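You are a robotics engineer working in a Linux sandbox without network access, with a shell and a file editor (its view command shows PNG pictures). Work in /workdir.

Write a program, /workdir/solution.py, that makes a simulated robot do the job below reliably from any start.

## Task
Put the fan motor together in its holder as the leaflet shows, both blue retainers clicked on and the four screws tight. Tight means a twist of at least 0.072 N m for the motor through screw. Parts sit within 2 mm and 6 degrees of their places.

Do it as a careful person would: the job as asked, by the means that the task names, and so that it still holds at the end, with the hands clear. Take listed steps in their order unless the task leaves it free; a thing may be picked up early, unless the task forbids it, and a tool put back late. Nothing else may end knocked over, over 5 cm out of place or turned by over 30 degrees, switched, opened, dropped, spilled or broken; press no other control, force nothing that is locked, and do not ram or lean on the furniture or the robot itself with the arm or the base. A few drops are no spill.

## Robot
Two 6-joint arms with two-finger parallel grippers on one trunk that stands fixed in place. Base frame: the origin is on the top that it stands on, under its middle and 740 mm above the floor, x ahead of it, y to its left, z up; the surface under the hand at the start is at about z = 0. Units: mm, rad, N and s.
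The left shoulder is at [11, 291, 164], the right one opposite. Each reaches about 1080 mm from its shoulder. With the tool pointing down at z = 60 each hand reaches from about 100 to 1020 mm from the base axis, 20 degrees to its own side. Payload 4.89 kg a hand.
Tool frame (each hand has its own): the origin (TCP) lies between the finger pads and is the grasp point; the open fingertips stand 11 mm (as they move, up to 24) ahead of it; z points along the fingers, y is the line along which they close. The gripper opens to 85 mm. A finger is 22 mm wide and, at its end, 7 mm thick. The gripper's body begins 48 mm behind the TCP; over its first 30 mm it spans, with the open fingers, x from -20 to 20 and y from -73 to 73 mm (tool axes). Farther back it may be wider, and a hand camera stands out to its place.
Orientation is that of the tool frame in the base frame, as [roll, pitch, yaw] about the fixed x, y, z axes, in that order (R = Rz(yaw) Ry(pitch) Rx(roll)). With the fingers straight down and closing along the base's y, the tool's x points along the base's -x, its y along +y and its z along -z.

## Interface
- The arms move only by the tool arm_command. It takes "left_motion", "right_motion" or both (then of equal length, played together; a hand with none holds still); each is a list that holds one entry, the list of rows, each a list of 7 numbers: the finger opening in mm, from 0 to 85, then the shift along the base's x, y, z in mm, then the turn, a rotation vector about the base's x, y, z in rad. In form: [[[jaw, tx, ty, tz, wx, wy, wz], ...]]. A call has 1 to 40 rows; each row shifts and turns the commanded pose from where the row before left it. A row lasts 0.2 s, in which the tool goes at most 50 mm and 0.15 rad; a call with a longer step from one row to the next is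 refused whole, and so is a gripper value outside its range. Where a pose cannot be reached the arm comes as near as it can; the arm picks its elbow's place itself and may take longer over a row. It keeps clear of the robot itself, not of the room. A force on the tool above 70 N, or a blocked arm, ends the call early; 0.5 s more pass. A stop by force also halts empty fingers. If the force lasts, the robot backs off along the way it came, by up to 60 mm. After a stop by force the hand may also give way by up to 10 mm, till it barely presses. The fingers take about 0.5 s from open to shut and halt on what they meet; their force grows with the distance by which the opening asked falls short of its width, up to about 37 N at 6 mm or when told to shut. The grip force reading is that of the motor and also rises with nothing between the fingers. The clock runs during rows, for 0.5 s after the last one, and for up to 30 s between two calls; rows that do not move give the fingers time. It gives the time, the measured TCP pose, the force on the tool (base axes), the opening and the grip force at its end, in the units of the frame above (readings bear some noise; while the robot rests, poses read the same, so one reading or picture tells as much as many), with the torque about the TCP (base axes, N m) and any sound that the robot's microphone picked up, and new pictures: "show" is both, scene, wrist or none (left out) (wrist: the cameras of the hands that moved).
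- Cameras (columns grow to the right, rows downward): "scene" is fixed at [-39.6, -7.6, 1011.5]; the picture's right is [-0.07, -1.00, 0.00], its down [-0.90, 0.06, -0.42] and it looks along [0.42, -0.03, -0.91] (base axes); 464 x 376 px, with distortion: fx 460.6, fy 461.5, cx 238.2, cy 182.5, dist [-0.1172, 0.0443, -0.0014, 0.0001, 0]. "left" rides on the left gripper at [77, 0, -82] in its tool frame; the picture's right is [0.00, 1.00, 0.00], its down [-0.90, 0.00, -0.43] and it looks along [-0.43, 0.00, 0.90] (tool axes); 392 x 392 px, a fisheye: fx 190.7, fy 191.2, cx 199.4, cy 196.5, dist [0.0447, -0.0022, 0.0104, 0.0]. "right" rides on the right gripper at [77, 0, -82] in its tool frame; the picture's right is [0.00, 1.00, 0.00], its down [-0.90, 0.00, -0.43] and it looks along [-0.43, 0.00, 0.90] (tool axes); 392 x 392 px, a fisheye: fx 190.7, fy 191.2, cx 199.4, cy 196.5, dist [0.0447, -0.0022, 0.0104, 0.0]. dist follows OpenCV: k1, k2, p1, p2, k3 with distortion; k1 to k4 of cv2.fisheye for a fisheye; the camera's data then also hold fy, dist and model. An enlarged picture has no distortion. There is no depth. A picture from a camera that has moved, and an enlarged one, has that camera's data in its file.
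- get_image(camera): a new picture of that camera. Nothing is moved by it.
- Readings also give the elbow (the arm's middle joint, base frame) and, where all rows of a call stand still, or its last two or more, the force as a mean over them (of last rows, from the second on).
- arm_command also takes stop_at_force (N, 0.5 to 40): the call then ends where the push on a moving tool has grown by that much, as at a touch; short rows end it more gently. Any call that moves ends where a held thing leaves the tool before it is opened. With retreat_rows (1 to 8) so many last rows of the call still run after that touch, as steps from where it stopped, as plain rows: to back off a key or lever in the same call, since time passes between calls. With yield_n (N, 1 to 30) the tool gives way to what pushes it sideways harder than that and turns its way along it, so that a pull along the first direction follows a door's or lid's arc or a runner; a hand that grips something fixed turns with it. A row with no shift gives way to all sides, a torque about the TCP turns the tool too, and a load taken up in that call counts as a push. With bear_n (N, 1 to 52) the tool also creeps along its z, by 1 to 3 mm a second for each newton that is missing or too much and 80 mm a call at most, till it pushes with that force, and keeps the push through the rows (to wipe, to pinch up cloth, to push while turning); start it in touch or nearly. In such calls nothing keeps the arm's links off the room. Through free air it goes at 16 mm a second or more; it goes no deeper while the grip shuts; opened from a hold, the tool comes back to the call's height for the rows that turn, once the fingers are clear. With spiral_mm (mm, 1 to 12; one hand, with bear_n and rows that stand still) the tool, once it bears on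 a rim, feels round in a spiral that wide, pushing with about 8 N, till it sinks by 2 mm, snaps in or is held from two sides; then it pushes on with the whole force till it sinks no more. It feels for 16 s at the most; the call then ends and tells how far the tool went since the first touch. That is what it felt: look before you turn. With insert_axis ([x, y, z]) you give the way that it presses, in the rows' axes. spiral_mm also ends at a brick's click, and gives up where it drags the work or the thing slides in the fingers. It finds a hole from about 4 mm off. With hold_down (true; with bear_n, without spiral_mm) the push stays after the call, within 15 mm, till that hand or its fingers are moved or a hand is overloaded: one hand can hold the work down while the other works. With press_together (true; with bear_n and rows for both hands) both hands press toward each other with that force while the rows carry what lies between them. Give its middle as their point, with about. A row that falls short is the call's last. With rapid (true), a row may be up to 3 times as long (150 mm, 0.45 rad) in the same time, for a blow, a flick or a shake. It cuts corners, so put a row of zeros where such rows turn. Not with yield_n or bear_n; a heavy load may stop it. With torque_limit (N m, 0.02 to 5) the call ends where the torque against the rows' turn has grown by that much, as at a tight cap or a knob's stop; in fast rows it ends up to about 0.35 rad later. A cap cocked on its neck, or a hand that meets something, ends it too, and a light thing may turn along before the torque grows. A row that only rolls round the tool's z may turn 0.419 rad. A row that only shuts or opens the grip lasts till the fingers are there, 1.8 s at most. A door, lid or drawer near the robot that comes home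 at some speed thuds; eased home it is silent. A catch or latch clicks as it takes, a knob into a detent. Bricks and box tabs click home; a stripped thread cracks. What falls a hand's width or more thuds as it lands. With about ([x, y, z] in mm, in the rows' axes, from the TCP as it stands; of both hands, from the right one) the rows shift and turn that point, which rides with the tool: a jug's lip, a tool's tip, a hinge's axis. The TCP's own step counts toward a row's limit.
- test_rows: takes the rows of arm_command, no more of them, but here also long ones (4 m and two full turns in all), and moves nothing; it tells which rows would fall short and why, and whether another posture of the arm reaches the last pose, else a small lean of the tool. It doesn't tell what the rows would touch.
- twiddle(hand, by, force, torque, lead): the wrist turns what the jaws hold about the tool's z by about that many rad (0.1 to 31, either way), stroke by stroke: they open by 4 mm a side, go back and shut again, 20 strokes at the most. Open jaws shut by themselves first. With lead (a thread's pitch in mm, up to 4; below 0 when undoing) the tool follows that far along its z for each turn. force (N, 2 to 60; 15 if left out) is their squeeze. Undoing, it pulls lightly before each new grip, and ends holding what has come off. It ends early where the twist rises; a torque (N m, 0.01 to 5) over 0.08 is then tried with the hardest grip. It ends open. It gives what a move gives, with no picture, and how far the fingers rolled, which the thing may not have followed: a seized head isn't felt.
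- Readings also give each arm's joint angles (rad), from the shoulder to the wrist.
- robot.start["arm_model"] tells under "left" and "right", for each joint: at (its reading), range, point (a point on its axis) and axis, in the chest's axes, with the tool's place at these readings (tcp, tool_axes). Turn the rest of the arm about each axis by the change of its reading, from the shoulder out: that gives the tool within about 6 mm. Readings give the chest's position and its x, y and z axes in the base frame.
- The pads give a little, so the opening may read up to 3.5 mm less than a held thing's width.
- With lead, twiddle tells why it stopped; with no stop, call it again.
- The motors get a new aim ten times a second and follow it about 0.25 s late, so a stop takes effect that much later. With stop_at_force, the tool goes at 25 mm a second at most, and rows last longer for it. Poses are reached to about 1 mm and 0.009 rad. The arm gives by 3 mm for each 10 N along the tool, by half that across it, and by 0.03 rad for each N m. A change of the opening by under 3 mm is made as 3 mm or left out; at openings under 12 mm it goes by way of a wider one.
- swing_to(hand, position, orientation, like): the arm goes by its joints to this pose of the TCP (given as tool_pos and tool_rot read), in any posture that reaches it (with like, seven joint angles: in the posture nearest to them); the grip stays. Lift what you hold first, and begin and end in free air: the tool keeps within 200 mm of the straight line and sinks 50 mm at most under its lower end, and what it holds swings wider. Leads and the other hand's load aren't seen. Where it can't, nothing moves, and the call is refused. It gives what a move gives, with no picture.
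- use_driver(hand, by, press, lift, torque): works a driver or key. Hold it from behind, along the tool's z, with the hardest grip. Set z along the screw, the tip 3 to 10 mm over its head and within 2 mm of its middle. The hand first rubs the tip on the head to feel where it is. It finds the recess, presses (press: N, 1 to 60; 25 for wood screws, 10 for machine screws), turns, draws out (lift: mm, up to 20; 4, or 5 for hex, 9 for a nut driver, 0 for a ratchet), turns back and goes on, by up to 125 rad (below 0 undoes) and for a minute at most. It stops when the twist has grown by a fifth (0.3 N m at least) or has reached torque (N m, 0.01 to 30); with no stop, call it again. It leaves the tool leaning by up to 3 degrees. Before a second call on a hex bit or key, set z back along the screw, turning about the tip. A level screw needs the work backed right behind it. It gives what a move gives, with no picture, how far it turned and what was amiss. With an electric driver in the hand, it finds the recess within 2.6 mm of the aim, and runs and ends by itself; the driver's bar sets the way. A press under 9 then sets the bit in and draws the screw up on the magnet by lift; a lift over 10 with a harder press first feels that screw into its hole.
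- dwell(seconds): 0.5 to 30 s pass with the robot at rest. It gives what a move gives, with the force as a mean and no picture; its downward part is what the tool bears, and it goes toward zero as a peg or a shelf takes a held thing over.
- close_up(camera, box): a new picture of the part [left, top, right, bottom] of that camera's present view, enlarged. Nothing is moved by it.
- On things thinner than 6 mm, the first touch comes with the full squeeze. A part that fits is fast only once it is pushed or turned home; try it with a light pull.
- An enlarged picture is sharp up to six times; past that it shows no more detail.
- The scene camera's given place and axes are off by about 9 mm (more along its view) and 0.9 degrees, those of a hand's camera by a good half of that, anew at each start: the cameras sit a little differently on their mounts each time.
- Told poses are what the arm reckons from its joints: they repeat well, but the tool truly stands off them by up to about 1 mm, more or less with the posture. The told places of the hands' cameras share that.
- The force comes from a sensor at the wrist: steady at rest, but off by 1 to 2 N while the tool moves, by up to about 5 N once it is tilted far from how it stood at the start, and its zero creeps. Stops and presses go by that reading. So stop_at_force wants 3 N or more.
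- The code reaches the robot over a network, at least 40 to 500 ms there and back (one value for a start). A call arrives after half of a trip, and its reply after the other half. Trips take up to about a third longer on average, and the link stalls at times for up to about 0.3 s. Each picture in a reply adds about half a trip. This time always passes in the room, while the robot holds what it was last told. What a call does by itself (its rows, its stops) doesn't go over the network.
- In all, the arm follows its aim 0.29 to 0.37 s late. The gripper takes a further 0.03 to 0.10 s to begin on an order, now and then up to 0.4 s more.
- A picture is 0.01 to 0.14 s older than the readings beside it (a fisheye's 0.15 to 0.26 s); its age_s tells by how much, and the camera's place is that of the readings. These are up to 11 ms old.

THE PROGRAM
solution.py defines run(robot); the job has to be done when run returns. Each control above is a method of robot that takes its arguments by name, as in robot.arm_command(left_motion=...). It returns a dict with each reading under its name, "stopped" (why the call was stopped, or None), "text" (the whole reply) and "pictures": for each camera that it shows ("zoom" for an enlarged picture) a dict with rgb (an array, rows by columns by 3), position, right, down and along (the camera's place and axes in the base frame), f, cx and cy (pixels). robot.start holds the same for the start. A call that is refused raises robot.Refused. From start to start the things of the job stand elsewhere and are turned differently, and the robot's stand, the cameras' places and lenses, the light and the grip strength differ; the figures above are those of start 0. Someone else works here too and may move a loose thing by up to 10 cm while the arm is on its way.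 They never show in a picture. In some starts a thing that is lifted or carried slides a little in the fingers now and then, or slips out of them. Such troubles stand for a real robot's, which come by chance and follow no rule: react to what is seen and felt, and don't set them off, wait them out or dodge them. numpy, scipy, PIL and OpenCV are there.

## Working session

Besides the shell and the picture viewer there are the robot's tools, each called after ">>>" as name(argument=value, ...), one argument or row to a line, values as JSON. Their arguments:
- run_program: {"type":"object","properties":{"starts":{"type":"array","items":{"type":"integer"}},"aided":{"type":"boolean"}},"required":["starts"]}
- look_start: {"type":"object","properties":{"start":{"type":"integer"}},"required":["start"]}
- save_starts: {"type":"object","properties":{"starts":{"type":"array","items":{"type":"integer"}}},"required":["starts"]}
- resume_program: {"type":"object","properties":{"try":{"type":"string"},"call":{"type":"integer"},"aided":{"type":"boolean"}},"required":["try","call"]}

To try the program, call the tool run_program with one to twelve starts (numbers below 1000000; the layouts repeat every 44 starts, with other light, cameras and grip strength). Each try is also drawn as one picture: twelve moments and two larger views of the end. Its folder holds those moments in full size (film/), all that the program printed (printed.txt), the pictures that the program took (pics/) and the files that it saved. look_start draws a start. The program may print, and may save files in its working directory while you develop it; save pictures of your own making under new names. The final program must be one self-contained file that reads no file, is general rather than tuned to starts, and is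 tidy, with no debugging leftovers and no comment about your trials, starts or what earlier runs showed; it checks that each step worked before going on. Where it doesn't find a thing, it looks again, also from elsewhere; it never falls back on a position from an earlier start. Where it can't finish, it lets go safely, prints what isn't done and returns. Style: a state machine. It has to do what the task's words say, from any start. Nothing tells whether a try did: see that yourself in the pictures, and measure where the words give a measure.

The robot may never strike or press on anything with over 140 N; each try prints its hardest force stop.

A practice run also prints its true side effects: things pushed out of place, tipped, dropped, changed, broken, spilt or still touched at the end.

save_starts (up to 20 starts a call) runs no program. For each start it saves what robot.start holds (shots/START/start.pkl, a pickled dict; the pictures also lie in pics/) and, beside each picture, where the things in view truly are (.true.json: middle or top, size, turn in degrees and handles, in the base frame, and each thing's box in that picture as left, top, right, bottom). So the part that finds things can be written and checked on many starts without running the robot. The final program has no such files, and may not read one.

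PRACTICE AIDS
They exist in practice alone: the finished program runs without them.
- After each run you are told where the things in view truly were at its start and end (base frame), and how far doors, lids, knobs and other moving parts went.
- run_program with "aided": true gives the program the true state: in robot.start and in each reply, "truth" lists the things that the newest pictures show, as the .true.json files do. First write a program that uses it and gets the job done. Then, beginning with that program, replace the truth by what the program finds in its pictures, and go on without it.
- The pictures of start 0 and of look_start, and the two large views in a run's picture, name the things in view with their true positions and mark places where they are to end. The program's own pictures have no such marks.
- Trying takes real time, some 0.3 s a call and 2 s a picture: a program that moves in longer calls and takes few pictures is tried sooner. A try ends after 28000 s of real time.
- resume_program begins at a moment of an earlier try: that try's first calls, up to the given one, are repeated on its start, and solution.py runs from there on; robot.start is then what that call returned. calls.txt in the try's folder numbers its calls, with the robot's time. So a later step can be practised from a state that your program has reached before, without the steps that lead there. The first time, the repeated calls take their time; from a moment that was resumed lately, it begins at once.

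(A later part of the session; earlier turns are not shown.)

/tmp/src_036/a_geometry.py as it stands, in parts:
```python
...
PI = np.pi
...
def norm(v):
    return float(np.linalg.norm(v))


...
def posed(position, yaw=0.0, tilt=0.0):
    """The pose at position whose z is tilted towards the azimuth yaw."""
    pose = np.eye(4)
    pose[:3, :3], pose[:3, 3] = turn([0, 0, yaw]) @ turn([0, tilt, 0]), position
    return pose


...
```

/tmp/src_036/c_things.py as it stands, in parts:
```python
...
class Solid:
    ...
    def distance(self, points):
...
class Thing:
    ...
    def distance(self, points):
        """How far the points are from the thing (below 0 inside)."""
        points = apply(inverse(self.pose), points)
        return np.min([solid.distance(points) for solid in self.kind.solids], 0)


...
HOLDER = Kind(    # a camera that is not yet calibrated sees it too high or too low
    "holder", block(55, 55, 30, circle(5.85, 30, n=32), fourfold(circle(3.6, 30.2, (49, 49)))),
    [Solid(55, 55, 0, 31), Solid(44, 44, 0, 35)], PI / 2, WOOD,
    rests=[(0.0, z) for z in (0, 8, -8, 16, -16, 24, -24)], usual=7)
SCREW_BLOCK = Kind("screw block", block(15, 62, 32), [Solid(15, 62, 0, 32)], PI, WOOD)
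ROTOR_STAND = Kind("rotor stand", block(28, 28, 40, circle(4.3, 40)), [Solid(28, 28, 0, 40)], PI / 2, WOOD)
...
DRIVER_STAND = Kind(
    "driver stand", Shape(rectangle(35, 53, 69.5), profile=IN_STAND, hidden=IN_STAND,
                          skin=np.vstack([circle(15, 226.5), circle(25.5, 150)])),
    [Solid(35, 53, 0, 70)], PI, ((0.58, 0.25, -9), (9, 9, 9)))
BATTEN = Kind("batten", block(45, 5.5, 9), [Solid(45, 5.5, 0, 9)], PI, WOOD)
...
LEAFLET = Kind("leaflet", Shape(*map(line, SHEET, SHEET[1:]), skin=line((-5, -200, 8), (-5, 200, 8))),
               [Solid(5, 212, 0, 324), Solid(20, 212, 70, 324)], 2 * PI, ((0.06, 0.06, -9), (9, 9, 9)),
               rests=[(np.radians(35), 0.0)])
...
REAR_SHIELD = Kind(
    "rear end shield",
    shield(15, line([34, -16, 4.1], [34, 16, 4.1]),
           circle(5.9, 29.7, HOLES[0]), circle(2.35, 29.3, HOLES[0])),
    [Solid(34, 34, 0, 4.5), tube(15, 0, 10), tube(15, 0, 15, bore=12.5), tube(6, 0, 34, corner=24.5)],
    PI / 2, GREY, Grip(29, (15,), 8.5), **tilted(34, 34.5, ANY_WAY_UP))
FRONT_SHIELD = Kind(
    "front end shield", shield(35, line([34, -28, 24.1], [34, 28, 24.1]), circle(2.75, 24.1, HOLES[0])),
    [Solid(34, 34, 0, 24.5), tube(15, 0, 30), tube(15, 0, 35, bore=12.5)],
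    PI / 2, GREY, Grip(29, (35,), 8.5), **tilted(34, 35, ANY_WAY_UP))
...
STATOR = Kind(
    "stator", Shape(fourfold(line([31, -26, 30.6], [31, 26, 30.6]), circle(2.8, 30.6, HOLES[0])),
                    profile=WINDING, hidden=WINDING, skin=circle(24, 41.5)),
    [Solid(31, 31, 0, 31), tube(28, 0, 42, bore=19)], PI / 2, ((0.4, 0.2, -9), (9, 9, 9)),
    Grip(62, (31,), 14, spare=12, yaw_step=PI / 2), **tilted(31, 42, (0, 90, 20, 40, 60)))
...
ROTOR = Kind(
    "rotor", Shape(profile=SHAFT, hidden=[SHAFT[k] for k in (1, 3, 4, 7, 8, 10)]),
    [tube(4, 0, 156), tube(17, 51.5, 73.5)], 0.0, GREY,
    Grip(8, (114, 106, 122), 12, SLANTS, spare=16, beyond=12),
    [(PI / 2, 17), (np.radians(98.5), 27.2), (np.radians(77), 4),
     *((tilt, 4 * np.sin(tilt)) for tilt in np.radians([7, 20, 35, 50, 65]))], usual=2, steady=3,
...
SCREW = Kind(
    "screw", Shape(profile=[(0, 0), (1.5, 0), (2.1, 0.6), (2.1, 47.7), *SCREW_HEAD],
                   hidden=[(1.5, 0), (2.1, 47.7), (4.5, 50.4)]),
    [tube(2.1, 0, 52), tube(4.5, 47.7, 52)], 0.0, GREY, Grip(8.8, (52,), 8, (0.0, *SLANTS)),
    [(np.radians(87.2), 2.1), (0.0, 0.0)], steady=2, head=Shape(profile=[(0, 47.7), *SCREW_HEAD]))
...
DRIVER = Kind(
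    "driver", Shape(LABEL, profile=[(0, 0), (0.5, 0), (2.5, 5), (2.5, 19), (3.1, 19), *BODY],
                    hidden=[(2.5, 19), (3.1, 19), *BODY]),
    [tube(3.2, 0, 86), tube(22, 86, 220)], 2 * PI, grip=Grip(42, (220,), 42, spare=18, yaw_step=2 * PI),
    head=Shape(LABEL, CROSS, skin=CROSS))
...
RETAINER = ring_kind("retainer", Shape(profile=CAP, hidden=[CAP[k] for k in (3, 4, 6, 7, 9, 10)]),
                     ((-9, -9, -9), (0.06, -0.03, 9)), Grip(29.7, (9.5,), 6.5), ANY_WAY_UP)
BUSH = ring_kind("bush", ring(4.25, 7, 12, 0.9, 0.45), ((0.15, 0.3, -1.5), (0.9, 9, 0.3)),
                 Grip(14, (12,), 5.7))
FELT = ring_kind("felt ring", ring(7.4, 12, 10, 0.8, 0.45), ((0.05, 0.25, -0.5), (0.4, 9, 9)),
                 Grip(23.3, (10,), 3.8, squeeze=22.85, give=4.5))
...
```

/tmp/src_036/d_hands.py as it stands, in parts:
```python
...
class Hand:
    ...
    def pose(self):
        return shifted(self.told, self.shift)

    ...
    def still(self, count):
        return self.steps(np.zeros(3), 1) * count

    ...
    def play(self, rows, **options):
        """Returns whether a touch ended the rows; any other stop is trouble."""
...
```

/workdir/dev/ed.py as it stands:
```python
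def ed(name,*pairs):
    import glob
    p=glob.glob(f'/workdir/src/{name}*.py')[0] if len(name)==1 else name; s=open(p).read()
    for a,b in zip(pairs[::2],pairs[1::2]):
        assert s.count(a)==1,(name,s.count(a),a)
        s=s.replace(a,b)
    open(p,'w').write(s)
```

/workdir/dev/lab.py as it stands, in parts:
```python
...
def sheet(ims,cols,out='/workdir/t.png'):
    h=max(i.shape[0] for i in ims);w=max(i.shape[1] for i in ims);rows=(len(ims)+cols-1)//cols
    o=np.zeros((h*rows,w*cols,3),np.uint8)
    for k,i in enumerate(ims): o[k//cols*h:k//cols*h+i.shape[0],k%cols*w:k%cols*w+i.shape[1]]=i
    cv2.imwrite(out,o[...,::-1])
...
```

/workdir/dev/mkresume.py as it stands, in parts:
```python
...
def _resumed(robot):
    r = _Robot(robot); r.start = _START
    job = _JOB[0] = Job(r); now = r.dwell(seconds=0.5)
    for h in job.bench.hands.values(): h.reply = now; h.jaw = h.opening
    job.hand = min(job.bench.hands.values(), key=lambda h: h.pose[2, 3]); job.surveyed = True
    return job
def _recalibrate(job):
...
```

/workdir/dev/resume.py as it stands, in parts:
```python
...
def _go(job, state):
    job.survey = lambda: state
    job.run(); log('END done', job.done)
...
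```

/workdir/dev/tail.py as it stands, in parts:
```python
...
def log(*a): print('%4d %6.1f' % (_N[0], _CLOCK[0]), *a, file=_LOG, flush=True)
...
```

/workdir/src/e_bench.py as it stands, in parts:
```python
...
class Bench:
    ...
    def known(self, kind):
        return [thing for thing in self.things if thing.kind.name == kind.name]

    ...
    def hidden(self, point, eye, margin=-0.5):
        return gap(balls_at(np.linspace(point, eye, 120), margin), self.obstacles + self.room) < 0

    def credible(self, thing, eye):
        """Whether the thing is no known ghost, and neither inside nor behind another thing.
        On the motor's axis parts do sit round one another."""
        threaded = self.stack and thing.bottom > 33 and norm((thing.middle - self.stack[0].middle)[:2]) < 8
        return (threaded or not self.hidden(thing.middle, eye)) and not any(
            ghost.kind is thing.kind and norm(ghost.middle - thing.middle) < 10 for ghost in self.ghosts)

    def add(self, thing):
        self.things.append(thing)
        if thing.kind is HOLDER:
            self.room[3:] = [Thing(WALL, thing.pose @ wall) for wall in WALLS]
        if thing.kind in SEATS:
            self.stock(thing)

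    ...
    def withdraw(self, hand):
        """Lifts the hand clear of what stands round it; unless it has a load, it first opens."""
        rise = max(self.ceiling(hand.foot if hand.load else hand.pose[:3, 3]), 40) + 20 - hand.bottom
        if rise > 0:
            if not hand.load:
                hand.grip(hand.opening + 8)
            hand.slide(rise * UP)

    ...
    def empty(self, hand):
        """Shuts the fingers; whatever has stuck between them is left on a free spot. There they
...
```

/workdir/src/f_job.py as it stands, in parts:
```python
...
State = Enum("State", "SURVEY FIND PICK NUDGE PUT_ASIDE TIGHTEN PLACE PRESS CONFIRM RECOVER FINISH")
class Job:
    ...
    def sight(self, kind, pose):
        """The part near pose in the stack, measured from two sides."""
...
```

```bash
cd /workdir && sed -n 292,360p src/e_bench.py; cat src/c_things.py
```

```text
        for hand in self.hands.values():
            hand.jaw, hand.shift = 85.0, np.zeros(3)
            above = at(holder.middle, height)
            heading = hand.posture(tool_pose(above, 0)).heading
            for roll in (-2 * PI / 3, 0, 2 * PI / 3):
                if self.travel(hand, tool_pose(above, heading + roll)):
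                    pictures[hand].append(hand.look(holder.middle, 90))
            if len(pictures[hand]) < 3:
                raise Trouble(f"the {hand.side} hand can't look at the holder from all sides")
            poses.append(hand.calibrate(pictures[hand], holder.pose))
        holder.pose = poses[1]
        self.hands[1].shift = at((poses[1] - poses[0])[:2, 3], 0)

    def view(self, hand, thing, height):
        """Two pictures of the thing from different sides, with the hand at height."""
        pictures, yaw = [], hand.coordinates(hand.pose)[3]
        shape = thing.kind.head or thing.kind.shape
        point = apply(thing.pose, shape.middle)
        radius = np.linalg.norm(shape.edges[:, :3] - shape.middle, axis=1).max() + 9
        for swing in (0, 1, -1, 2, 0.5, -0.5):
            if len(pictures) < 2 and self.travel(hand, tool_pose(at(point, height), yaw + swing * PI / 2)):
                pictures.append(hand.look(point, radius))
        if len(pictures) < 2:
            raise Trouble(f"the {thing.kind.name} can't be looked at from two sides")
        return pictures

    def examine(self, hand, thing, afresh):
        """Corrects the thing's pose by a close look; forgets the thing if it isn't there."""
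        kind = thing.kind
        point = apply(thing.pose, kind.head.middle) if thing.seated else thing.middle
        pictures = [hand.look(point, (3 * kind.radius if thing.seated else kind.span) + 12)]
        best = measure(pictures, kind, thing.pose, 8, looseness(kind, thing.pose))
        if afresh and not thing.seated and (best.score < 0.7 or not thing.upright):
            back = shifted(hand.pose, -100 * at(hand.pose[:3, 2], 0))    # leaning fingers would hide it
            if any(self.travel(hand, shifted(back, side * back[:3, 1])) for side in (70, -70)):
                pictures.append(hand.look(point, kind.span + 12))
                found = locate(pictures, kind, point, 10, [max(thing.bottom, 0)])
                best = found[0] if found and found[0].score > 0.4 else best
        if best.score < 0.4:
            self.things.remove(thing)
            self.ghosts.append(thing)
            raise Trouble(f"the {kind.name} is no longer where it was seen")
        thing.kind, thing.pose = best.kind, best.pose

    # -- taking and leaving things

    def grasps(self, thing):
        """The grasps that keep clear of the other things, cheapest first."""
        grip = thing.kind.grip
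        near = [other for other in self.obstacles
                if other is not thing and other.distance(thing.middle) < 350]
        opened = gripper_balls(grip.width + grip.spare)
        balls = np.vstack([opened, finger_balls(grip.width)])
        heap = sorted(ways_to_take(thing) if grip.angles else ways_to_right(thing))
        while heap:
            grasp = heapq.heappop(heap)
            if grasp.hand:
                if not any(other.hand is grasp.hand and alike(other.tool, grasp.tool, 12)
                           for other in self.refused):
                    yield grasp
                continue
            swept = column(opened, grasp.tool)
            if gap(swept, [thing]) < 0.5 or lowest(swept) < -3:
                continue
            room = min(gap(column(balls, grasp.tool), near), 12)
            for hand in self.hands.values():
                effort = self.effort(hand, grasp.tool, balls) if room > 0.5 else np.inf
                if effort < np.inf:
                    cost = grasp.cost + effort + 30 / (1 + room) - 30 / 13


# ---------------------------------------------------------------- the things of the job
# A thing's frame has its origin in the middle of its foot and z along its axis.

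@dataclass
class Grip:
    """How a part is taken: its width, the heights on its axis at which the pads may begin, how far
    they reach past that, the angles between the fingers and the axis in which it can be fitted,
    the opening asked, the room left between the fingers while they come down, how much farther
    the pads may reach when it is only put aside, how much more of a heavy shaft they must cover,
    how far it gives, and the step between the yaws that suit it."""
    width: float
    heights: tuple
    depth: float
    angles: tuple = (0.0,)
    squeeze: float = 0.0
    spare: float = 9.0
    deeper: float = 0.0
    beyond: float = 0.0
    give: float = 2.6
    yaw_step: float = PI / 12


@dataclass
class Solid:
    """A box about z or, with no half_y, a tube. With corner there are four, that far out on x and y."""
    half_x: float
    half_y: float
    bottom: float
    top: float
    bore: float = -np.inf
    corner: float = 0.0

    def distance(self, points):
        level, z = np.abs(points[..., :2]) - self.corner, points[..., 2:]
        if self.half_y:
            level = np.abs(level) - (self.half_x, self.half_y)
        else:
            radius = np.linalg.norm(level, axis=-1, keepdims=True)
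            level = np.maximum(radius - self.half_x, self.bore - radius)
        out = np.concatenate([level, np.maximum(self.bottom - z, z - self.top)], -1)
        return np.linalg.norm(np.maximum(out, 0), axis=-1) + np.minimum(out.max(-1), 0)

    def points(self):
        x, y = self.half_x + self.corner, (self.half_y or self.half_x) + self.corner
        return grid(np.linspace(-x, x, 3 + int(x / 7)), np.linspace(-y, y, 3 + int(y / 7)),
                    np.linspace(self.bottom, self.top, 2 + int((self.top - self.bottom) / 20)))


def tube(radius, bottom, top, **options):
    return Solid(radius, 0, bottom, top, **options)


@dataclass(eq=False)
class Kind:
    """A sort of thing. solids: what it fills; period: its symmetry about z (0: round); tint: bounds
    on its redness, yellowness and brightness against the table; rests: the (tilt, height of its
    origin) in which it may lie, so many usual ones first and so many steady ones, which need nothing
    to lean on; head: what shows of it when it stands in a hole. A thing without a grip stays where
    it is."""
    name: str
    shape: Shape
    solids: list
    period: float = 0.0
    tint: tuple = ((-9, -9, -9), (9, 9, 9))
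    grip: Grip = None
    rests: tuple = ((0.0, 0.0),)
    usual: int = 1
    steady: int = 1
    head: Shape = None

    def __post_init__(self):
        self.points = np.vstack([solid.points() for solid in self.solids])
        self.radius, self.height = self.points[:, :2].max(), self.points[:, 2].max()
        self.span = np.hypot(self.radius, self.radius if self.period else self.height / 2)


@dataclass(eq=False)
class Thing:
    kind: Kind
    pose: np.ndarray
    score: float = 1.0

    @property
    def middle(self):
        return apply(self.pose, [0, 0, self.kind.height / 2])

    @property
    def bottom(self):
        return apply(self.pose, self.kind.points)[:, 2].min()

    @property
    def top(self):
        return apply(self.pose, self.kind.points)[:, 2].max()

    @property
    def upright(self):
        return tilt_of(self.pose) < 0.05

    @property
    def seated(self):
        """Whether it is a long thing that stands in a hole."""
        return self.upright and self.kind.head is not None

    def distance(self, points):
        """How far the points are from the thing (below 0 inside)."""
        points = apply(inverse(self.pose), points)
        return np.min([solid.distance(points) for solid in self.kind.solids], 0)


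def tilted(radius, height, tilts):
    """The rests, and how many are steady, of a part that may lie at these tilts (degrees)."""
    rests = [(t, radius * np.sin(t) + height * max(-np.cos(t), 0)) for t in np.radians(tilts)]
    return {"rests": rests, "steady": tilts.index(20)}


def ring_kind(name, shape, tint, grip, tilts=(0, 90, 20, 40, 60)):
    radius, height = shape.profile.max(0)
    grip = replace(grip, deeper=grip.heights[0] - grip.depth - 0.5)
    return Kind(name, shape, [tube(radius, 0, height)], 0.0, tint, grip, **tilted(radius, height, tilts))


def shield(top, *edges, **options):
    """An end shield: the edges of a quarter of it, and its bearing cup, whose rim is at top."""
    cup = [(4.75, top - 14.5), (15, top - 14.5), (15, top - 0.45), (14.55, top), (13.2, top),
           (12.5, top - 0.8), (12.5, top - 5), (5.7, top - 5), (4.75, top - 5.9)]
    slot = rectangle(4, 11, top - 10.9, (23, 0))
    return Shape(fourfold(slot, *edges), profile=cup, hidden=[cup[k] for k in (0, 1, 3, 5, 6)], **options)


def whole_shield(top, inner, outer, pillar, tab):
    """An end shield from any side, by the heights of its cup's rim, of its plate's faces and of
    the ends of its pillars and corner tabs."""
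    rim = [(34, 33, outer), (34, 33, tab), (34, 21, tab), (34, 21, inner)]
    rim += [(x, -y, z) for x, y, z in rim[::-1]]
    covers = [Solid(34, 34, *sorted((inner, outer))), Solid(6.5, 6.5, *sorted((inner, pillar)), corner=27.5)]
    return shield(top, *map(line, rim, rim[1:] + rim[:1]), rectangle(4, 11, top - 14.5, (23, 0)),
                  circle(4.75, top - 14.5)[:4], *(circle(radius, pillar, HOLES[0]) for radius in (5.8, 2.6)),
                  skin=np.vstack([circle(17, inner), circle(17, outer)]), covers=covers)


HOLES = 24.5 * np.array([[1, 1], [-1, -1], [-1, 1], [1, -1]])
WOOD = ((0.15, 0.25, -1.2), (1.1, 1.3, 9))
GREY = ((-0.2, -0.2, -9), (0.3, 0.3, 9))
SLANTS = tuple(np.radians([45, 60, 30]))
ANY_WAY_UP = (0, 90, 180, 20, 40, 60, 160, 135)

HOLDER = Kind(    # a camera that is not yet calibrated sees it too high or too low
    "holder", block(55, 55, 30, circle(5.85, 30, n=32), fourfold(circle(3.6, 30.2, (49, 49)))),
    [Solid(55, 55, 0, 31), Solid(44, 44, 0, 35)], PI / 2, WOOD,
    rests=[(0.0, z) for z in (0, 8, -8, 16, -16, 24, -24)], usual=7)
SCREW_BLOCK = Kind("screw block", block(15, 62, 32), [Solid(15, 62, 0, 32)], PI, WOOD)
ROTOR_STAND = Kind("rotor stand", block(28, 28, 40, circle(4.3, 40)), [Solid(28, 28, 0, 40)], PI / 2, WOOD)
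IN_STAND = [(0, 92), (12, 92), (25, 124), (24.9, 226), (0, 226)]    # the driver, which hides part of it
DRIVER_STAND = Kind(
    "driver stand", Shape(rectangle(35, 53, 69.5), profile=IN_STAND, hidden=IN_STAND,
                          skin=np.vstack([circle(15, 226.5), circle(25.5, 150)])),
    [Solid(35, 53, 0, 70)], PI, ((0.58, 0.25, -9), (9, 9, 9)))
BATTEN = Kind("batten", block(45, 5.5, 9), [Solid(45, 5.5, 0, 9)], PI, WOOD)
SHEET = [(-5, -210, 110), (-5, -210, 4), (-5, 210, 4), (-5, 210, 110)]
LEAFLET = Kind("leaflet", Shape(*map(line, SHEET, SHEET[1:]), skin=line((-5, -200, 8), (-5, 200, 8))),
               [Solid(5, 212, 0, 324), Solid(20, 212, 70, 324)], 2 * PI, ((0.06, 0.06, -9), (9, 9, 9)),
               rests=[(np.radians(35), 0.0)])
POST = Kind("camera post", None, [tube(110, 0, 100), tube(40, 0, 1000)])
ARM_BASE = Kind("arm's base", None, [tube(98, 0, 210)])
WALL = Kind("wall", None, [Solid(65, 700, 0, 1000)])
WALLS = [posed([480, 0, 0]), posed([0, 675, 0], PI / 2), posed([0, -675, 0], PI / 2)]    # from the holder

REAR_SHIELD = Kind(
    "rear end shield",
    shield(15, line([34, -16, 4.1], [34, 16, 4.1]),
           circle(5.9, 29.7, HOLES[0]), circle(2.35, 29.3, HOLES[0])),
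    [Solid(34, 34, 0, 4.5), tube(15, 0, 10), tube(15, 0, 15, bore=12.5), tube(6, 0, 34, corner=24.5)],
    PI / 2, GREY, Grip(29, (15,), 8.5), **tilted(34, 34.5, ANY_WAY_UP))
FRONT_SHIELD = Kind(
    "front end shield", shield(35, line([34, -28, 24.1], [34, 28, 24.1]), circle(2.75, 24.1, HOLES[0])),
    [Solid(34, 34, 0, 24.5), tube(15, 0, 30), tube(15, 0, 35, bore=12.5)],
    PI / 2, GREY, Grip(29, (35,), 8.5), **tilted(34, 35, ANY_WAY_UP))
WINDING = [(19.5, 31), (28, 31), (28, 37), (25.5, 41), (22, 41), (19.5, 37)]
STATOR = Kind(
    "stator", Shape(fourfold(line([31, -26, 30.6], [31, 26, 30.6]), circle(2.8, 30.6, HOLES[0])),
                    profile=WINDING, hidden=WINDING, skin=circle(24, 41.5)),
    [Solid(31, 31, 0, 31), tube(28, 0, 42, bore=19)], PI / 2, ((0.4, 0.2, -9), (9, 9, 9)),
    Grip(62, (31,), 14, spare=12, yaw_step=PI / 2), **tilted(31, 42, (0, 90, 20, 40, 60)))
SHAFT = [(0, 0), (2.7, 0), (4, 1.4), (4, 51.6), (15.8, 51.6), (17, 53.1), (17, 71.7), (15.8, 73.2),
         (4, 73.2), (4, 154.6), (2.7, 156), (0, 156)]
ROTOR = Kind(
    "rotor", Shape(profile=SHAFT, hidden=[SHAFT[k] for k in (1, 3, 4, 7, 8, 10)]),
    [tube(4, 0, 156), tube(17, 51.5, 73.5)], 0.0, GREY,
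    Grip(8, (114, 106, 122), 12, SLANTS, spare=16, beyond=12),
    [(PI / 2, 17), (np.radians(98.5), 27.2), (np.radians(77), 4),
     *((tilt, 4 * np.sin(tilt)) for tilt in np.radians([7, 20, 35, 50, 65]))], usual=2, steady=3,
    head=Shape(profile=[(0, 135), (4, 135), *SHAFT[-3:]], hidden=[(4, 135)]))
SCREW_HEAD = [(4.5, 47.7), (4.5, 50.4), (3.3, 52), (0, 52)]
SCREW = Kind(
    "screw", Shape(profile=[(0, 0), (1.5, 0), (2.1, 0.6), (2.1, 47.7), *SCREW_HEAD],
                   hidden=[(1.5, 0), (2.1, 47.7), (4.5, 50.4)]),
    [tube(2.1, 0, 52), tube(4.5, 47.7, 52)], 0.0, GREY, Grip(8.8, (52,), 8, (0.0, *SLANTS)),
    [(np.radians(87.2), 2.1), (0.0, 0.0)], steady=2, head=Shape(profile=[(0, 47.7), *SCREW_HEAD]))
PATCH = [(-21.1, y, z) for y, z in ((13.2, 124.8), (13.2, 189.5), (-13.2, 189.5), (-13.2, 124.8))]
LABEL = np.vstack([line(a, b, 16) for a, b in zip(PATCH, PATCH[1:] + PATCH[:1])])
CROSS = fourfold(line([1.1, 1.1, 220], [5, 1.1, 220], 5), line([1.1, -1.1, 220], [5, -1.1, 220], 5))
BODY = [(3.1, 86), (12, 92), (21, 118), (20.9, 220), (0, 220)]
DRIVER = Kind(
    "driver", Shape(LABEL, profile=[(0, 0), (0.5, 0), (2.5, 5), (2.5, 19), (3.1, 19), *BODY],
                    hidden=[(2.5, 19), (3.1, 19), *BODY]),
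    [tube(3.2, 0, 86), tube(22, 86, 220)], 2 * PI, grip=Grip(42, (220,), 42, spare=18, yaw_step=2 * PI),
    head=Shape(LABEL, CROSS, skin=CROSS))
CAP = [(13, 0), (15, 0), (15, 9.05), (14.55, 9.5), (10.5, 9.5), (10.5, 10.6), (10.1, 11), (8.9, 11),
       (8.5, 10.4), (8.5, 9.5), (5.5, 9.5), (4.75, 8.7), (4.75, 8), (5.3, 7.5), (13, 7.5)]
RETAINER = ring_kind("retainer", Shape(profile=CAP, hidden=[CAP[k] for k in (3, 4, 6, 7, 9, 10)]),
                     ((-9, -9, -9), (0.06, -0.03, 9)), Grip(29.7, (9.5,), 6.5), ANY_WAY_UP)
BUSH = ring_kind("bush", ring(4.25, 7, 12, 0.9, 0.45), ((0.15, 0.3, -1.5), (0.9, 9, 0.3)),
                 Grip(14, (12,), 5.7))
FELT = ring_kind("felt ring", ring(7.4, 12, 10, 0.8, 0.45), ((0.05, 0.25, -0.5), (0.4, 9, 9)),
                 Grip(23.3, (10,), 3.8, squeeze=22.85, give=4.5))
WASHER = ring_kind("washer", ring(4.3, 8, 4, 0.8, 0.4), ((0.35, -0.2, -9), (9, 0.3, 9)),
                   Grip(16, (4,), 3.5, squeeze=13, spare=7))
SLEEVE = ring_kind("sleeve", ring(4.3, 7, 10, 0.8, 0.4), ((-0.2, -0.2, -9), (0.25, 0.22, -0.15)),
                   Grip(13.8, (10,), 5))

SEATS = {DRIVER_STAND: (DRIVER, [posed([0, 0, 6], -PI / 2)]),
         SCREW_BLOCK: (SCREW, [posed([0, y, 4]) for y in (45, 15, -15, -45)])}
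FIXTURES = [DRIVER_STAND, SCREW_BLOCK, ROTOR_STAND, BATTEN]
LOOSE = [STATOR, FRONT_SHIELD, REAR_SHIELD, ROTOR, RETAINER, FELT, WASHER, BUSH, SLEEVE, SCREW]

COILS = [(r, 42 - z) for r, z in WINDING[:1:-1]] + WINDING[2:]
WHOLE_STATOR = Shape(
    fourfold(*(np.vstack([line([31, -28, z], [31, 28, z]), circle(2.8, z, HOLES[0])]) for z in (11.2, 30.8)),
             line([30.7, 30.7, 12], [30.7, 30.7, 30])),
    *(circle(27.5, z) for z in (10.5, 31.5)), profile=COILS, hidden=COILS,
    skin=np.vstack([circle(26, z) for z in (1.5, 40.5)] + [circle(28, z) for z in (6, 36)]),
    covers=[Solid(31, 31, 11.2, 30.8)])
# A square part that isn't upright shows other edges, and is taken across its flats to be righted.
FORMS = {kind.name: (kind, replace(kind, shape=shape, grip=Grip(width, (height,), 18, (), spare=14, give=10)))
         for kind, shape, width, height in ((REAR_SHIELD, whole_shield(15, 4.1, 0.5, 29.7, 34.5), 70, 2.3),
                                            (FRONT_SHIELD, whole_shield(35, 20.5, 24.1, 5, 0), 70, 22.3),
                                            (STATOR, WHOLE_STATOR, 65, 21))}


def form(kind, tilt):
    return FORMS.get(kind.name, (kind, kind))[int(tilt > 0.05)]


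def askew(kind, tilt):
    """Whether it is a square part that lies on none of its faces."""
    return kind.grip and kind.period and abs(np.sin(2 * tilt)) > 0.1


def resting_poses(kind, rests, scale):
    """The ways the kind may lie, each with its middle over the origin."""
    poses = []
    for tilt, z in rests:
        sweep = kind.span * (1 if kind.period else np.sin(tilt))
        step = 3.2 * scale / max(sweep, 6.4 * scale)
        period = (2 * PI if np.sin(tilt) > 0.01 else kind.period) if kind.grip else 0
        spins = np.arange(0, kind.period - step / 2, step) if askew(kind, tilt) else [0.0]
        for yaw, spin in itertools.product(np.arange(0, period or step, step), spins):
            pose = posed([0, 0, z], yaw, tilt) @ posed(0.0, spin)
            poses.append(shifted(pose, -at(Thing(kind, pose).middle, 0)))
    return poses


def looseness(kind, pose):
    """How far a thing that lies about like pose may be off it: along x, y, z, then about them."""
    if not kind.grip:
        return 3, 3, 0, 0, 0, 0.01
    if tilt_of(pose) < 0.01:
        return 3, 3, 0, 0, 0, 0.1 * bool(kind.period)
    return (3, 3, 3, 0.15, 0.15, 0.15) if askew(kind, tilt_of(pose)) else (3, 3, 0.3, 0.02, 0.02, 0.1)


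def spot(picture, kind, centre, half, rests, count=1):
    """The likeliest things of the kind whose middle is within half of centre."""
    kind = form(kind, rests[0][0])
    coarsest = 2.4 if kind.grip and not kind.grip.angles else min(kind.span / 24, 1.8)
    scale = max(coarsest, min(picture.pixel_size(at(centre, 0)), 0.8))
    poses = [shifted(pose, at(centre, 0)) for pose in resting_poses(kind, rests, scale)]
    things = []
    for score, pose in search(picture, kind.shape, poses, half + scale, scale, count):
        if score > 0.25:
            reach = 2 * scale
            if kind is ROTOR:    # the shine on its shaft misleads a fit that begins far off
                middle = posed(Thing(kind, pose).middle)
                swung = [nudged(pose, [0, 0, 0, 0, 0, yaw], middle) for yaw in np.linspace(-0.05, 0.05, 9)]
                (score, pose), reach = search(picture, kind.shape, swung, 6, 0.7)[0], 1.2
            pose, share = fit([picture], kind.shape, pose, looseness(kind, pose), reach)
            tint = picture.tint(kind.shape, pose)
            if ((tint > kind.tint[0]) & (tint < kind.tint[1])).all():
                things.append(Thing(kind, pose, (score + share) / 2))
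    return things


def right_way_round(pictures, pose):
    """The rotor looks much the same end for end about its core, but for the end of its long shaft."""
    return max((pose, pose @ posed([0, 0, 124.8], 0, PI)),
               key=lambda pose: max(rate(p, ROTOR.head, pose, np.eye(4)[None], 2)[0] for p in pictures))


def on_table(thing):
    """The steady pose on the bare table that the thing's pose is close to; None if there is none."""
    kind, axis = thing.kind, thing.pose[:3, 2]
    yaw = yaw_of(thing.pose) if kind.period and abs(axis[2]) > 0.5 else np.arctan2(axis[1], axis[0])
    for tilt, z in kind.rests[:kind.steady]:
        flat = Thing(kind, posed(z * UP, yaw, tilt))
        miss = thing.middle - flat.middle
        if abs(tilt_of(thing.pose) - tilt) < 0.11 and (miss[2] < 3.5 or not kind.grip):
            return shifted(flat.pose, at(miss, 0))
    return None


def locate(pictures, kind, centre, half, floors):
    """The things of the kind that two pictures show within half of centre, lying in any way on or
    near one of the floors; the likeliest first."""
    things = []
    for (picture, other), (tilt, z), floor in itertools.product(
            itertools.permutations(pictures, 2), kind.rests, floors):
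        for thing in spot(picture, kind, centre, half, [(tilt, z + floor)]):
            if kind is ROTOR:
                thing.pose = right_way_round(pictures, thing.pose)
            ray, shape = unit(picture.eye - thing.middle), thing.kind.shape
            moves = np.array([posed(ray * step) for step in np.arange(-12, 12.1, 0.75)])
            rates = rate(other, shape, thing.pose, moves, min(kind.span / 24, 2))
            turns = (0.15, 0.15, 0.15) if tilt and kind.grip else (0, 0, 0.1 * bool(kind.period))
            pose, share = fit(pictures, shape, moves[rates.argmax()] @ thing.pose, (3, 3, 3, *turns), 2.0)
            if (flat := on_table(Thing(kind, pose))) is not None:
                pose, share = fit(pictures, shape, flat, looseness(kind, flat))
            if apply(pose, shape.edges[:, :3])[:, 2].min() > -4:
                things.append(Thing(form(kind, tilt_of(pose)), pose, (thing.score + rates.max() + share) / 3))
    return sorted(things, key=lambda thing: -thing.score - 0.05 * thing.upright)


def measure(pictures, kind, pose, half, spread):
    """The thing that stands within half of pose, turned about the same way."""
    shape = kind.head if kind.head and tilt_of(pose) < 0.05 else kind.shape
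    scale = max(min(kind.radius / 20, 1.0), pictures[0].pixel_size(apply(pose, shape.middle)))
    score, pose = search(pictures[0], shape, [pose], half, scale)[0]
    pose, share = fit(pictures, shape, pose, spread, 3 * scale)
    return Thing(kind, pose, (score + share) / 2)


def follow(picture, held):
    """The held thing as the picture shows it: where it was, or slid along the pads."""
    kind, tool = held.kind, picture.tool
    pads = tool @ posed([0, 0, fingertip(picture.opening) - kind.grip.depth / 2])
    spread = 1.5, 0.5, 0.2, 0.01, 0.02 * (kind.height > 45), 0.03 * bool(kind.period)
    pose, share = fit([picture], kind.shape, held.pose, spread, 2.0, pads)
    slides = grid(np.arange(-9, 9.1, 0.3), [0], np.arange(-6, 9.1, 0.3) if kind.span > 30 else [0])
    moves, far = np.array([posed(tool[:3, :3] @ slide) for slide in slides]), np.abs(slides).max(1) > 1.3
    shape = kind.head if kind in (SCREW, DRIVER) else kind.shape
    rates, start = max(((rate(picture, shape, start, moves, 0.25), start) for start in (pose, held.pose)),
                       key=lambda pair: pair[0].max())
    if rates[far].max() > rates[~far].max() + 0.1:
        pose, share = fit([picture], kind.shape, moves[rates.argmax()] @ start, spread, 1.0, pads)
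    return Thing(kind, pose, share)
```

```bash
cd /workdir && cat /tmp/r38.py; cat dev/mkresume.py; cat dev/ed.py; cat dev/smoke.py; cat src/d_hands.py
```

```text
def run(robot):
    job = _resumed(robot); b = job.bench; P = lambda z, yaw=0, dx=0, dy=0: posed([320 + dx, 75.5 + dy, z], yaw)
    b.add(Thing(HOLDER, posed([320, 75, 0])))
    b.things += [Thing(SCREW_BLOCK, posed([410, -135, 0])), Thing(DRIVER_STAND, posed([419, -285, 0])), Thing(RETAINER, posed([202, -173, 0])), Thing(LEAFLET, posed([539, 75, 0], 0, np.radians(35)))]
    b.stack = [Thing(REAR_SHIELD, P(30)), Thing(STATOR, P(49)), Thing(ROTOR, P(8)), Thing(FRONT_SHIELD, P(76)), Thing(BUSH, P(106)), Thing(DRIVER, posed([419, -285, 6], -PI / 2))]
    job.done, job.offered = 16, True
    _recalibrate(job); job.hand = b.hands[-1]
    b.stack[3] = job.sight(FRONT_SHIELD, b.stack[3].pose)
    _go(job, State.CONFIRM)
import pickle,sys,numpy as np
n,body=int(sys.argv[1]),open(sys.argv[2]).read()
s=pickle.load(open(f'/workdir/shots/{n}/start.pkl','rb'))
def plain(v):
    if isinstance(v,dict): return {k:plain(x) for k,x in v.items() if k not in('rgb','truth','text','scene')}
    if isinstance(v,(list,tuple,np.ndarray)): return [plain(x) for x in v]
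    return v.item() if isinstance(v,np.generic) else v
open('/workdir/dev/resume.py','w').write('''

# ======================================================== development only: resume
_START = %r
for _p in _START['pictures'].values(): _p['rgb'] = np.zeros((392, 392, 3))
def _resumed(robot):
    r = _Robot(robot); r.start = _START
    job = _JOB[0] = Job(r); now = r.dwell(seconds=0.5)
    for h in job.bench.hands.values(): h.reply = now; h.jaw = h.opening
    job.hand = min(job.bench.hands.values(), key=lambda h: h.pose[2, 3]); job.surveyed = True
    return job
def _recalibrate(job):
    b = job.bench; keep = b.known(HOLDER)[0].pose
    global adjust
    _a = adjust
    def adjust(*a, **k):
        x, share = _a(*a, **k)
        return x, (max(share, 0.5) if len(a[3]) == 9 else share)
    pictures = {h: [] for h in b.hands.values()}
    b.calibrate(pictures, 240); adjust = _a
    d = at((b.known(HOLDER)[0].pose - keep)[:2, 3], 0); log('moved by', d)
    for t in b.obstacles:
        if t.kind is not HOLDER: t.pose = shifted(t.pose, d)
def _go(job, state):
    job.survey = lambda: state
    job.run(); log('END done', job.done)
''' % plain(s) + body)
def ed(name,*pairs):
    import glob
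    p=glob.glob(f'/workdir/src/{name}*.py')[0] if len(name)==1 else name; s=open(p).read()
    for a,b in zip(pairs[::2],pairs[1::2]):
        assert s.count(a)==1,(name,s.count(a),a)
        s=s.replace(a,b)
    open(p,'w').write(s)
exec(open('/workdir/dev/lab.py').read())
P=[pic('031_start71',n) for n in (746,749)]
for k in KINDS.values():
    t0=time.time();r=locate(P,k,np.array([300,-25,40.]),8,[0]);locate(P[:1],k,np.zeros(3),8,[0]);locate([],k,np.zeros(3),8,[0])
    print(k.name,[len(resting_poses(form(k,q[0]),[q],2.0)) for q in k.rests],len(r),'%.0fs'%(time.time()-t0))
    if k.grip:
        for t,z in k.rests:
            th=Thing(form(k,t),posed([300,0,z],0.3,t));list(ways_to_take(th) if th.kind.grip.angles else ways_to_right(th));measure(P,th.kind,th.pose,8,looseness(th.kind,th.pose))


# ---------------------------------------------------------------- hands
# Balls are rows of x, y, z and radius.

PALM = np.array([[0, 0, -95, 48], [0, 0, -140, 48], [0, 0, -190, 48], [50, 0, -92, 26], [77, 0, -82, 28]])


def finger_balls(opening):
    across = opening / 2 + np.array([1, 6.5])
    along = fingertip(opening) - np.array([1, 5, 11, 17])
    return grid(np.linspace(-10, 10, 6), [*across, *-across], along, [1])


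def gripper_balls(opening):
    """Balls that fill the gripper and its camera, in the tool's frame."""
    half = opening / 2
    links = grid([-5, 5], half + np.array([7, 17, 25]), fingertip(opening) - np.array([26, 36, 46]), [8])
    knuckles = grid([0], np.maximum(half + 15, [20, 45]), [-45, -65], [22])
    side = np.vstack([links, knuckles, [0, 20, -68, 22]])
    return np.vstack([finger_balls(opening), side, side * [1, -1, 1, 1], PALM])


def balls_at(centres, radius):
    return np.hstack([centres, np.full((len(centres), 1), radius)])


def carried(balls, pose):
    return np.hstack([apply(pose, balls[:, :3]), balls[:, 3:]])


def lowest(balls):
    return (balls[:, 2] - balls[:, 3]).min()


def gap(balls, things):
    return min([(thing.distance(balls[:, :3]) - balls[:, 3]).min() for thing in things], default=np.inf)


def apart(balls, others):
    return (cdist(balls[:, :3], others[:, :3]) - balls[:, 3:] - others[:, 3]).min()


@dataclass(eq=False)
class Posture:
    """Where the arm points, how its wrist is rolled, and balls that fill its two halves."""
    heading: float
    roll: float
    upper: np.ndarray
    lower: np.ndarray


class Hand:
    """One arm with its gripper and camera. Poses are in the frame that both hands share."""

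    def __init__(self, robot, side):
        self.robot, self.side, self.reply = robot, side, robot.start
        self.outward = 1 if side == "left" else -1
        self.base = np.add(robot.start["chest position"], robot.start["arm_model"][side]["point"][0])
        self.mount, self.bias, self.shift = np.eye(4), np.zeros(3), np.zeros(3)
        self.lens = robot.start["pictures"][side]
        self.lens_pose = inverse(self.told) @ camera_pose(self.lens)
        self.jaw = 85.0
        self.load = None    # the thing in the fingers, with its pose in the tool's frame
        self.heard = ""
        self.park = tool_pose([450, 260 * self.outward, 560], 0)
        posture = self.posture(self.park)
        self.parked = np.vstack([posture.upper, posture.lower, carried(gripper_balls(85), self.park)])

    @property
    def told(self):
        pose = posed(self.reply[f"{self.side}_tool_pos"])
        pose[:3, :3] = Rotation.from_euler("xyz", self.reply[f"{self.side}_tool_rot"]).as_matrix()
        return pose

    @property
    def pose(self):
        return shifted(self.told, self.shift)

    @property
    def opening(self):
        return float(self.reply[f"{self.side}_gripper_width"])

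    @property
    def push(self):
        """The upward force on the tool."""
        return float(self.reply[f"{self.side}_ft_force"][2])

    def spans(self, kind):
        """Whether the fingers stand as they would on a thing of the kind."""
        return -kind.grip.give < self.opening - kind.grip.width < 2

    @property
    def slack(self):
        """Whether the fingers press on nothing."""
        return self.reply[f"{self.side}_grip_force"] < 0.35

    @property
    def tips(self):
        """The height of the fingers' lowest point."""
        return lowest(carried(finger_balls(self.opening), self.pose))

    @property
    def foot(self):
        """Where the foot of the held thing is."""
        return (self.pose @ self.load.pose)[:3, 3]

    def posture(self, tool):
        """How the arm stands with its tool at that pose; None out of reach."""
        wrist = tool[:3, 3] - 242 * tool[:3, 2]
        out = (wrist - self.base)[:2]
        if norm(out) < 170:
            return None
        heading = np.arctan2(out[1], out[0]) + self.outward * np.arcsin(134 / norm(out))
        ahead, left = turn([0, 0, heading]).T[:2]
        inward = -self.outward * left
        knuckle = wrist - 100 * unit(np.cross(tool[:3, 2], left))
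        x, z = (knuckle - self.base) @ ahead, knuckle[2] - self.base[2]
        length = np.hypot(x, z)
        roll = np.arctan2(-left @ tool[:3, 0], left @ tool[:3, 1])
        if not 145 < length < 800 or abs(roll) > 3.02:
            return None
        rise = np.arctan2(z, x) + np.arccos((425 ** 2 + length ** 2 - 392 ** 2) / (2 * 425 * length))
        elbow = self.base + 425 * (np.cos(rise) * ahead + np.sin(rise) * UP)
        upper = np.vstack([balls_at(self.base + np.outer([70, 138], inward), 82),
                           balls_at(np.linspace(self.base, elbow, 10) + 138 * inward, 72)])
        forearm = np.linspace(elbow + 7 * inward, knuckle - 127 * inward, 7)
        return Posture(heading, roll, upper, balls_at(np.vstack([forearm, knuckle, wrist]), 60))

    def balls(self):
        """Balls that fill the gripper and its load, or the fingers' next place, in the tool's frame."""
        balls = gripper_balls(self.opening)
        if self.load:
            return np.vstack([balls, balls_at(apply(self.load.pose, self.load.kind.points), 0)])
        return np.vstack([balls, gripper_balls(self.jaw)]) if abs(self.jaw - self.opening) > 3 else balls

    @property
    def bottom(self):
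        """The height of the lowest point of the gripper and its load."""
        return lowest(carried(self.balls(), self.pose))

    def effort(self, tool):
        """What a pose costs: the way there, a stretched or cramped arm, a wrist near its stop."""
        posture = self.posture(tool)
        way = np.abs(self.coordinates(tool) - self.coordinates(self.pose)) @ [0.002, 0.002, 0, 0.7, 0.7]
        reach = norm((posture.lower[-1, :3] - self.base)[:2])
        return (way + max(reach - 450, 0) / 50 + max(260 - reach, 0) / 15
                + 15 * max(abs(posture.roll) - 2.5, 0))

    def coordinates(self, tool):
        """x, y, z, the yaw counted the way that keeps the wrist within its range, and the lean."""
        yaw, lean = yaw_and_lean(tool)
        out, posture = tool[:3, 3] - self.base, self.posture(tool)
        near = posture.heading + posture.roll if posture else np.arctan2(out[1], out[0])
        return np.array([*tool[:3, 3], near + wrap(yaw - near), lean])

    def path(self, corners, step, swing=0.13):
        """Tool poses through the corners, at most step (mm) and swing (rad) apart."""
        poses = corners[:1]
        for a, b in itertools.pairwise(map(self.coordinates, corners)):
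            n = int(max(1, np.ceil(norm((b - a)[:3]) / step), np.ceil(np.abs(b - a)[3:].sum() / swing)))
            poses += [tool_pose(v[:3], *v[3:]) for v in np.linspace(a, b, n + 1)[1:]]
        return poses

    def rows(self, corners, step, swing=0.13):
        return [[float(v) for v in (self.jaw, *(b - a)[:3, 3],
                                    *Rotation.from_matrix(b[:3, :3] @ a[:3, :3].T).as_rotvec())]
                for a, b in itertools.pairwise(self.path([self.pose, *corners], step, swing))]

    def steps(self, shift, step):
        n = int(np.ceil(norm(shift) / step)) or 1
        return [[float(v) for v in (self.jaw, *(shift / n), 0, 0, 0)] for _ in range(n)]

    def still(self, count):
        return self.steps(np.zeros(3), 1) * count

    def objection(self, corners):
        """Why the robot could not go through the corners; empty if it could."""
        text = self.robot.test_rows(**{f"{self.side}_motion": [self.rows(corners, 120, 0.5)[:40]]})["text"]
        return text if "fall short" in text else ""

    def note(self, reply):
        self.reply = reply
        self.heard += str(reply.get("heard") or "")
        return reply["stopped"] or ""

    def play(self, rows, **options):
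        """Returns whether a touch ended the rows; any other stop is trouble."""
        for first in range(0, len(rows), 40):
            motion = {f"{self.side}_motion": [rows[first:first + 40]]}
            stopped = self.note(self.robot.arm_command(**motion, **options))
            eased = "left the tool" in stopped    # also said when a soft thing springs back
            if self.load and (eased and self.slack or not self.spans(self.load.kind)):
                name, self.load = self.load.kind.name, None
                raise Trouble(f"the {name} slipped out of the {self.side} hand")
            if eased or "as much as was asked" in stopped:
                return not eased
            if stopped:
                raise Trouble(f"the {self.side} hand was stopped: {stopped}")
        return False

    def move(self, *corners):
        """Goes through the corners, with a short halt at each so that none is cut."""
        self.play(self.rows([corner for corner in corners for _ in range(2)], 28))
        if norm((self.pose - corners[-1])[:3, 3]) > 8:
            raise Trouble(f"the {self.side} hand fell short of its aim")

    def slide(self, shift, step=15.0):
        self.play(self.steps(shift, step) + self.still(1))

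    def feel(self, shift, force, step):
        """Moves by shift, or till it touches with force; returns whether it touched.
        The force reading jumps at times, so an early touch must come twice at one place."""
        goal, before = self.pose[:3, 3] + shift, np.inf
        while self.play(self.steps(goal - self.pose[:3, 3], step), stop_at_force=force):
            left = norm(goal - self.pose[:3, 3])
            if left < 3.5 or before - left < 1.2:
                return True
            before, step = left, min(step, 2)
        return False

    def settle(self, target, point=(0, 0, 0), tolerance=0.45):
        """Brings point (in the tool's frame) to target with small corrections."""
        for gain in (1, 1, 0.7, 0.5, 0.5):
            miss = target - apply(self.pose, point)
            if norm(miss[:2]) < tolerance and abs(miss[2]) < 1:
                return
            self.slide(gain * miss)

    def grip(self, opening):
        self.jaw = float(min(opening, 85))
        self.play(self.still(2))

    def look(self, point, radius):
        """An enlarged picture of what lies within radius of point."""
        lens, v = self.lens, apply(inverse(self.pose @ self.lens_pose @ self.mount), point)
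        off_axis = max(norm(v[:2]), 1e-6)
        angle = np.arctan2(off_axis, v[2])
        angle *= 1 + sum(k * angle ** (2 * i + 2) for i, k in enumerate(lens["dist"]))
        middle = np.array([lens["cx"], lens["cy"]]) + lens["f"] * angle * v[:2] / off_axis
        size = np.array(np.shape(lens["rgb"])[1::-1])
        half = np.clip(lens["f"] * np.arctan(radius / norm(v)), size[0] / 12, size[0] / 2.6)
        middle = np.clip(middle, half, size - half)
        box = [int(round(k)) for k in (*(middle - half), *(middle + half))]
        return Picture(self.robot.close_up(camera=self.side, box=box)["pictures"]["zoom"], self)

    def calibrate(self, pictures, holder):
        """Fits the camera's mount to pictures of the holder taken all round; returns its pose."""
        far = pictures[:3]
        self.bias = at(np.mean([(p.told - p.told_tool @ self.lens_pose)[:2, 3] for p in far], 0), 0)
        places = np.array([thing.pose[:3, 3] for picture in far
                           for thing in spot(picture, HOLDER, holder[:3, 3], 30, HOLDER.rests)])
        if len(places) < 3:
            raise Trouble(f"the {self.side} camera does not see the holder")
        holder = posed(at(places.mean(0), 0))
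        offsets = [(holder[:3, 3] - place) @ p.camera[:3, :3] for place, p in zip(places, far)]
        mount = self.mount @ posed(np.mean(offsets, 0))

        def pose_of(x):
            self.mount = mount @ nudged(np.eye(4), x[:6], np.eye(4))
            for picture in pictures:
                picture.correct()
            return nudged(holder, [x[6], x[7], 0, 0, 0, x[8]], holder)

        spread = [6, 6, 8, 0.01, 0.01, 0.01, 10, 10, 0.01]
        x, share = adjust(pictures, HOLDER.shape, pose_of, spread, [14, 10, 6, 4, 2.5, 2, 2])
        if share < 0.5:
            self.mount = np.eye(4)
            raise Trouble(f"the {self.side} camera does not agree with the holder")
        return pose_of(x)

    def check_load(self):
        """Measures how the held thing sits in the fingers."""
        kind = self.load.kind
        held = Thing(kind, self.pose @ self.load.pose)
        seen = follow(self.look(held.middle, kind.span + 10), held)
        faint = kind is SCREW and norm(seen.middle - held.middle) < 3    # few of its edges show
        if seen.score < (0.36 if faint else 0.48):
            if seen.score < 0.3 and self.slack:
                self.load = None
            raise Trouble(f"the {kind.name} is not where the fingers took it")
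        self.load = Thing(kind, inverse(self.pose) @ seen.pose, seen.score)
```

```bash
cd /workdir && python - <<'EOF'
exec(open('/workdir/dev/ed.py').read())
ed('e', '''        """Whether the thing is no known ghost, and neither inside nor behind another thing.
        On the motor's axis parts do sit round one another."""
        threaded = self.stack and thing.bottom > 33 and norm((thing.middle - self.stack[0].middle)[:2]) < 8
        return (threaded or not self.hidden(thing.middle, eye)) and not any(
''', '''        """Whether the thing is no known ghost, no drawing on the leaflet, and neither inside nor
        behind another thing. On the motor's axis parts do sit round one another."""
        threaded = self.stack and thing.bottom > 33 and norm((thing.middle - self.stack[0].middle)[:2]) < 8
        drawn = any(sheet.distance(thing.middle) < 0.8 * thing.kind.radius for sheet in self.known(LEAFLET))
        return not drawn and (threaded or not self.hidden(thing.middle, eye)) and not any(
''')
EOF
sed -n 258,296p src/e_bench.py
cat > /tmp/r41.py <<'EOF'
def run(robot):
    job = _resumed(robot); b = job.bench; P = lambda z, yaw=0, dx=0, dy=0: posed([320 + dx, -25 + dy, z], yaw)
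    b.add(Thing(HOLDER, posed([320, -25, 0])))
    b.things += [Thing(SCREW_BLOCK, posed([410, -235, 0])), Thing(DRIVER_STAND, posed([419, -385, 0])), Thing(DRIVER, posed([419, -385, 6], -PI / 2)), Thing(ROTOR_STAND, posed([405.5, 220, 0])), Thing(BATTEN, posed([305, -310, 0])),
                 Thing(RETAINER, posed([187, -225, 0])), Thing(FELT, posed([193, -305, 0])), Thing(BUSH, posed([328, -358, 0])), Thing(LEAFLET, posed([539, -25, 0], 0, np.radians(35))),
                 Thing(SCREW, posed([410, -190, 4])), Thing(SCREW, posed([410, -220, 4]))]
    b.stack = [Thing(REAR_SHIELD, P(30)), Thing(STATOR, P(49)), Thing(ROTOR, P(8)), Thing(FRONT_SHIELD, P(76)), Thing(SCREW, P(57, 0, 24.5, 24.5))]
    job.done = 11
    log('hands', [(h.side, h.pose[:3, 3].round(), h.opening) for h in b.hands.values()])
    job.hand = b.hands[-1]
    b.withdraw(job.hand)
    b.empty(job.hand)
    log('emptied', job.hand.opening)
    job.hand.play(job.hand.still(1), show='both')
    _recalibrate(job); job.hand = b.hands[-1]
    b.stack[3] = job.sight(FRONT_SHIELD, b.stack[3].pose)
    _go(job, State.FIND)
EOF
sed -n 545,560p runs/036_start41/calls.txt | cut -c1-220; ls runs | tail -20; ls shots | tr '\n' ' '
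```

```text
                        self.add(seen)
                    else:
                        self.ghosts.append(thing)
                        tries -= 1

    def search(self, wanted):
        """Looks over the table, from ever new places, till all wanted things are known."""
        for n, posts in enumerate(ROUNDS):
            if not self.missing(wanted):
                return
            if n not in self.tiles:
                self.tiles[n] = []
                for side, x, y, yaw in posts:
                    hand = self.hands[side]
                    hand.jaw = 0.0
                    if self.travel(hand, tool_pose([x, y, 350], yaw)):
                        self.tiles[n] += [(hand.look(at(c, 0), 150), c) for c in TILES + (x, y)]
            for picture, _ in self.tiles[n]:
                picture.correct()
            self.recognise(self.tiles[n], wanted)
        self.ghosts = []

    def find_leaflet(self):
        """It stands up at the far side, where a camera or a wrist could meet it."""
        for hand, y in itertools.product(self.hands.values(), (0, 100)):
            hand.jaw = 0.0
            if not self.known(LEAFLET) and self.travel(hand, tool_pose([380, y * hand.outward, 400], 0)):
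                picture = hand.look([520, 0, 40], 380)
                found = [thing for cell in grid(range(470, 721, 60), range(-240, 241, 60))
                         for thing in spot(picture, LEAFLET, cell, 30, LEAFLET.rests)]
                self.things += sorted((t for t in found if t.score > 0.4), key=lambda t: -t.score)[:1]

    def calibrate(self, pictures, height):
        """Each hand adds three views of the holder to its pictures and fits its camera to them."""
        holder, poses = self.known(HOLDER)[0], []
        for hand in self.hands.values():
            hand.jaw, hand.shift = 85.0, np.zeros(3)
            above = at(holder.middle, height)
            heading = hand.posture(tool_pose(above, 0)).heading
545 999.9 s arm_command
546 1004.8 s arm_command
547 1006.0 s arm_command
548 1007.4 s arm_command
549 1008.7 s arm_command
550 1010.7 s test_rows
551 1013.0 s arm_command
552 1013.1 s close_up
553 1014.5 s arm_command
554 1045.8 s arm_command
555 1077.0 s arm_command
556 1108.1 s arm_command
557 1139.2 s arm_command
035_start112
035_start113
035_start114
035_start115
035_start116
035_start117
035_start118
036_start32
036_start33
036_start34
036_start35
036_start36
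036_start37
036_start38
036_start39
036_start40
036_start41
036_start42
036_start43
038_start38
0 1 10 11 12 13 14 15 16 17 18 19 2 3 38 4 41 44 45 46 47 5 6 7 8 88 89 9 
```

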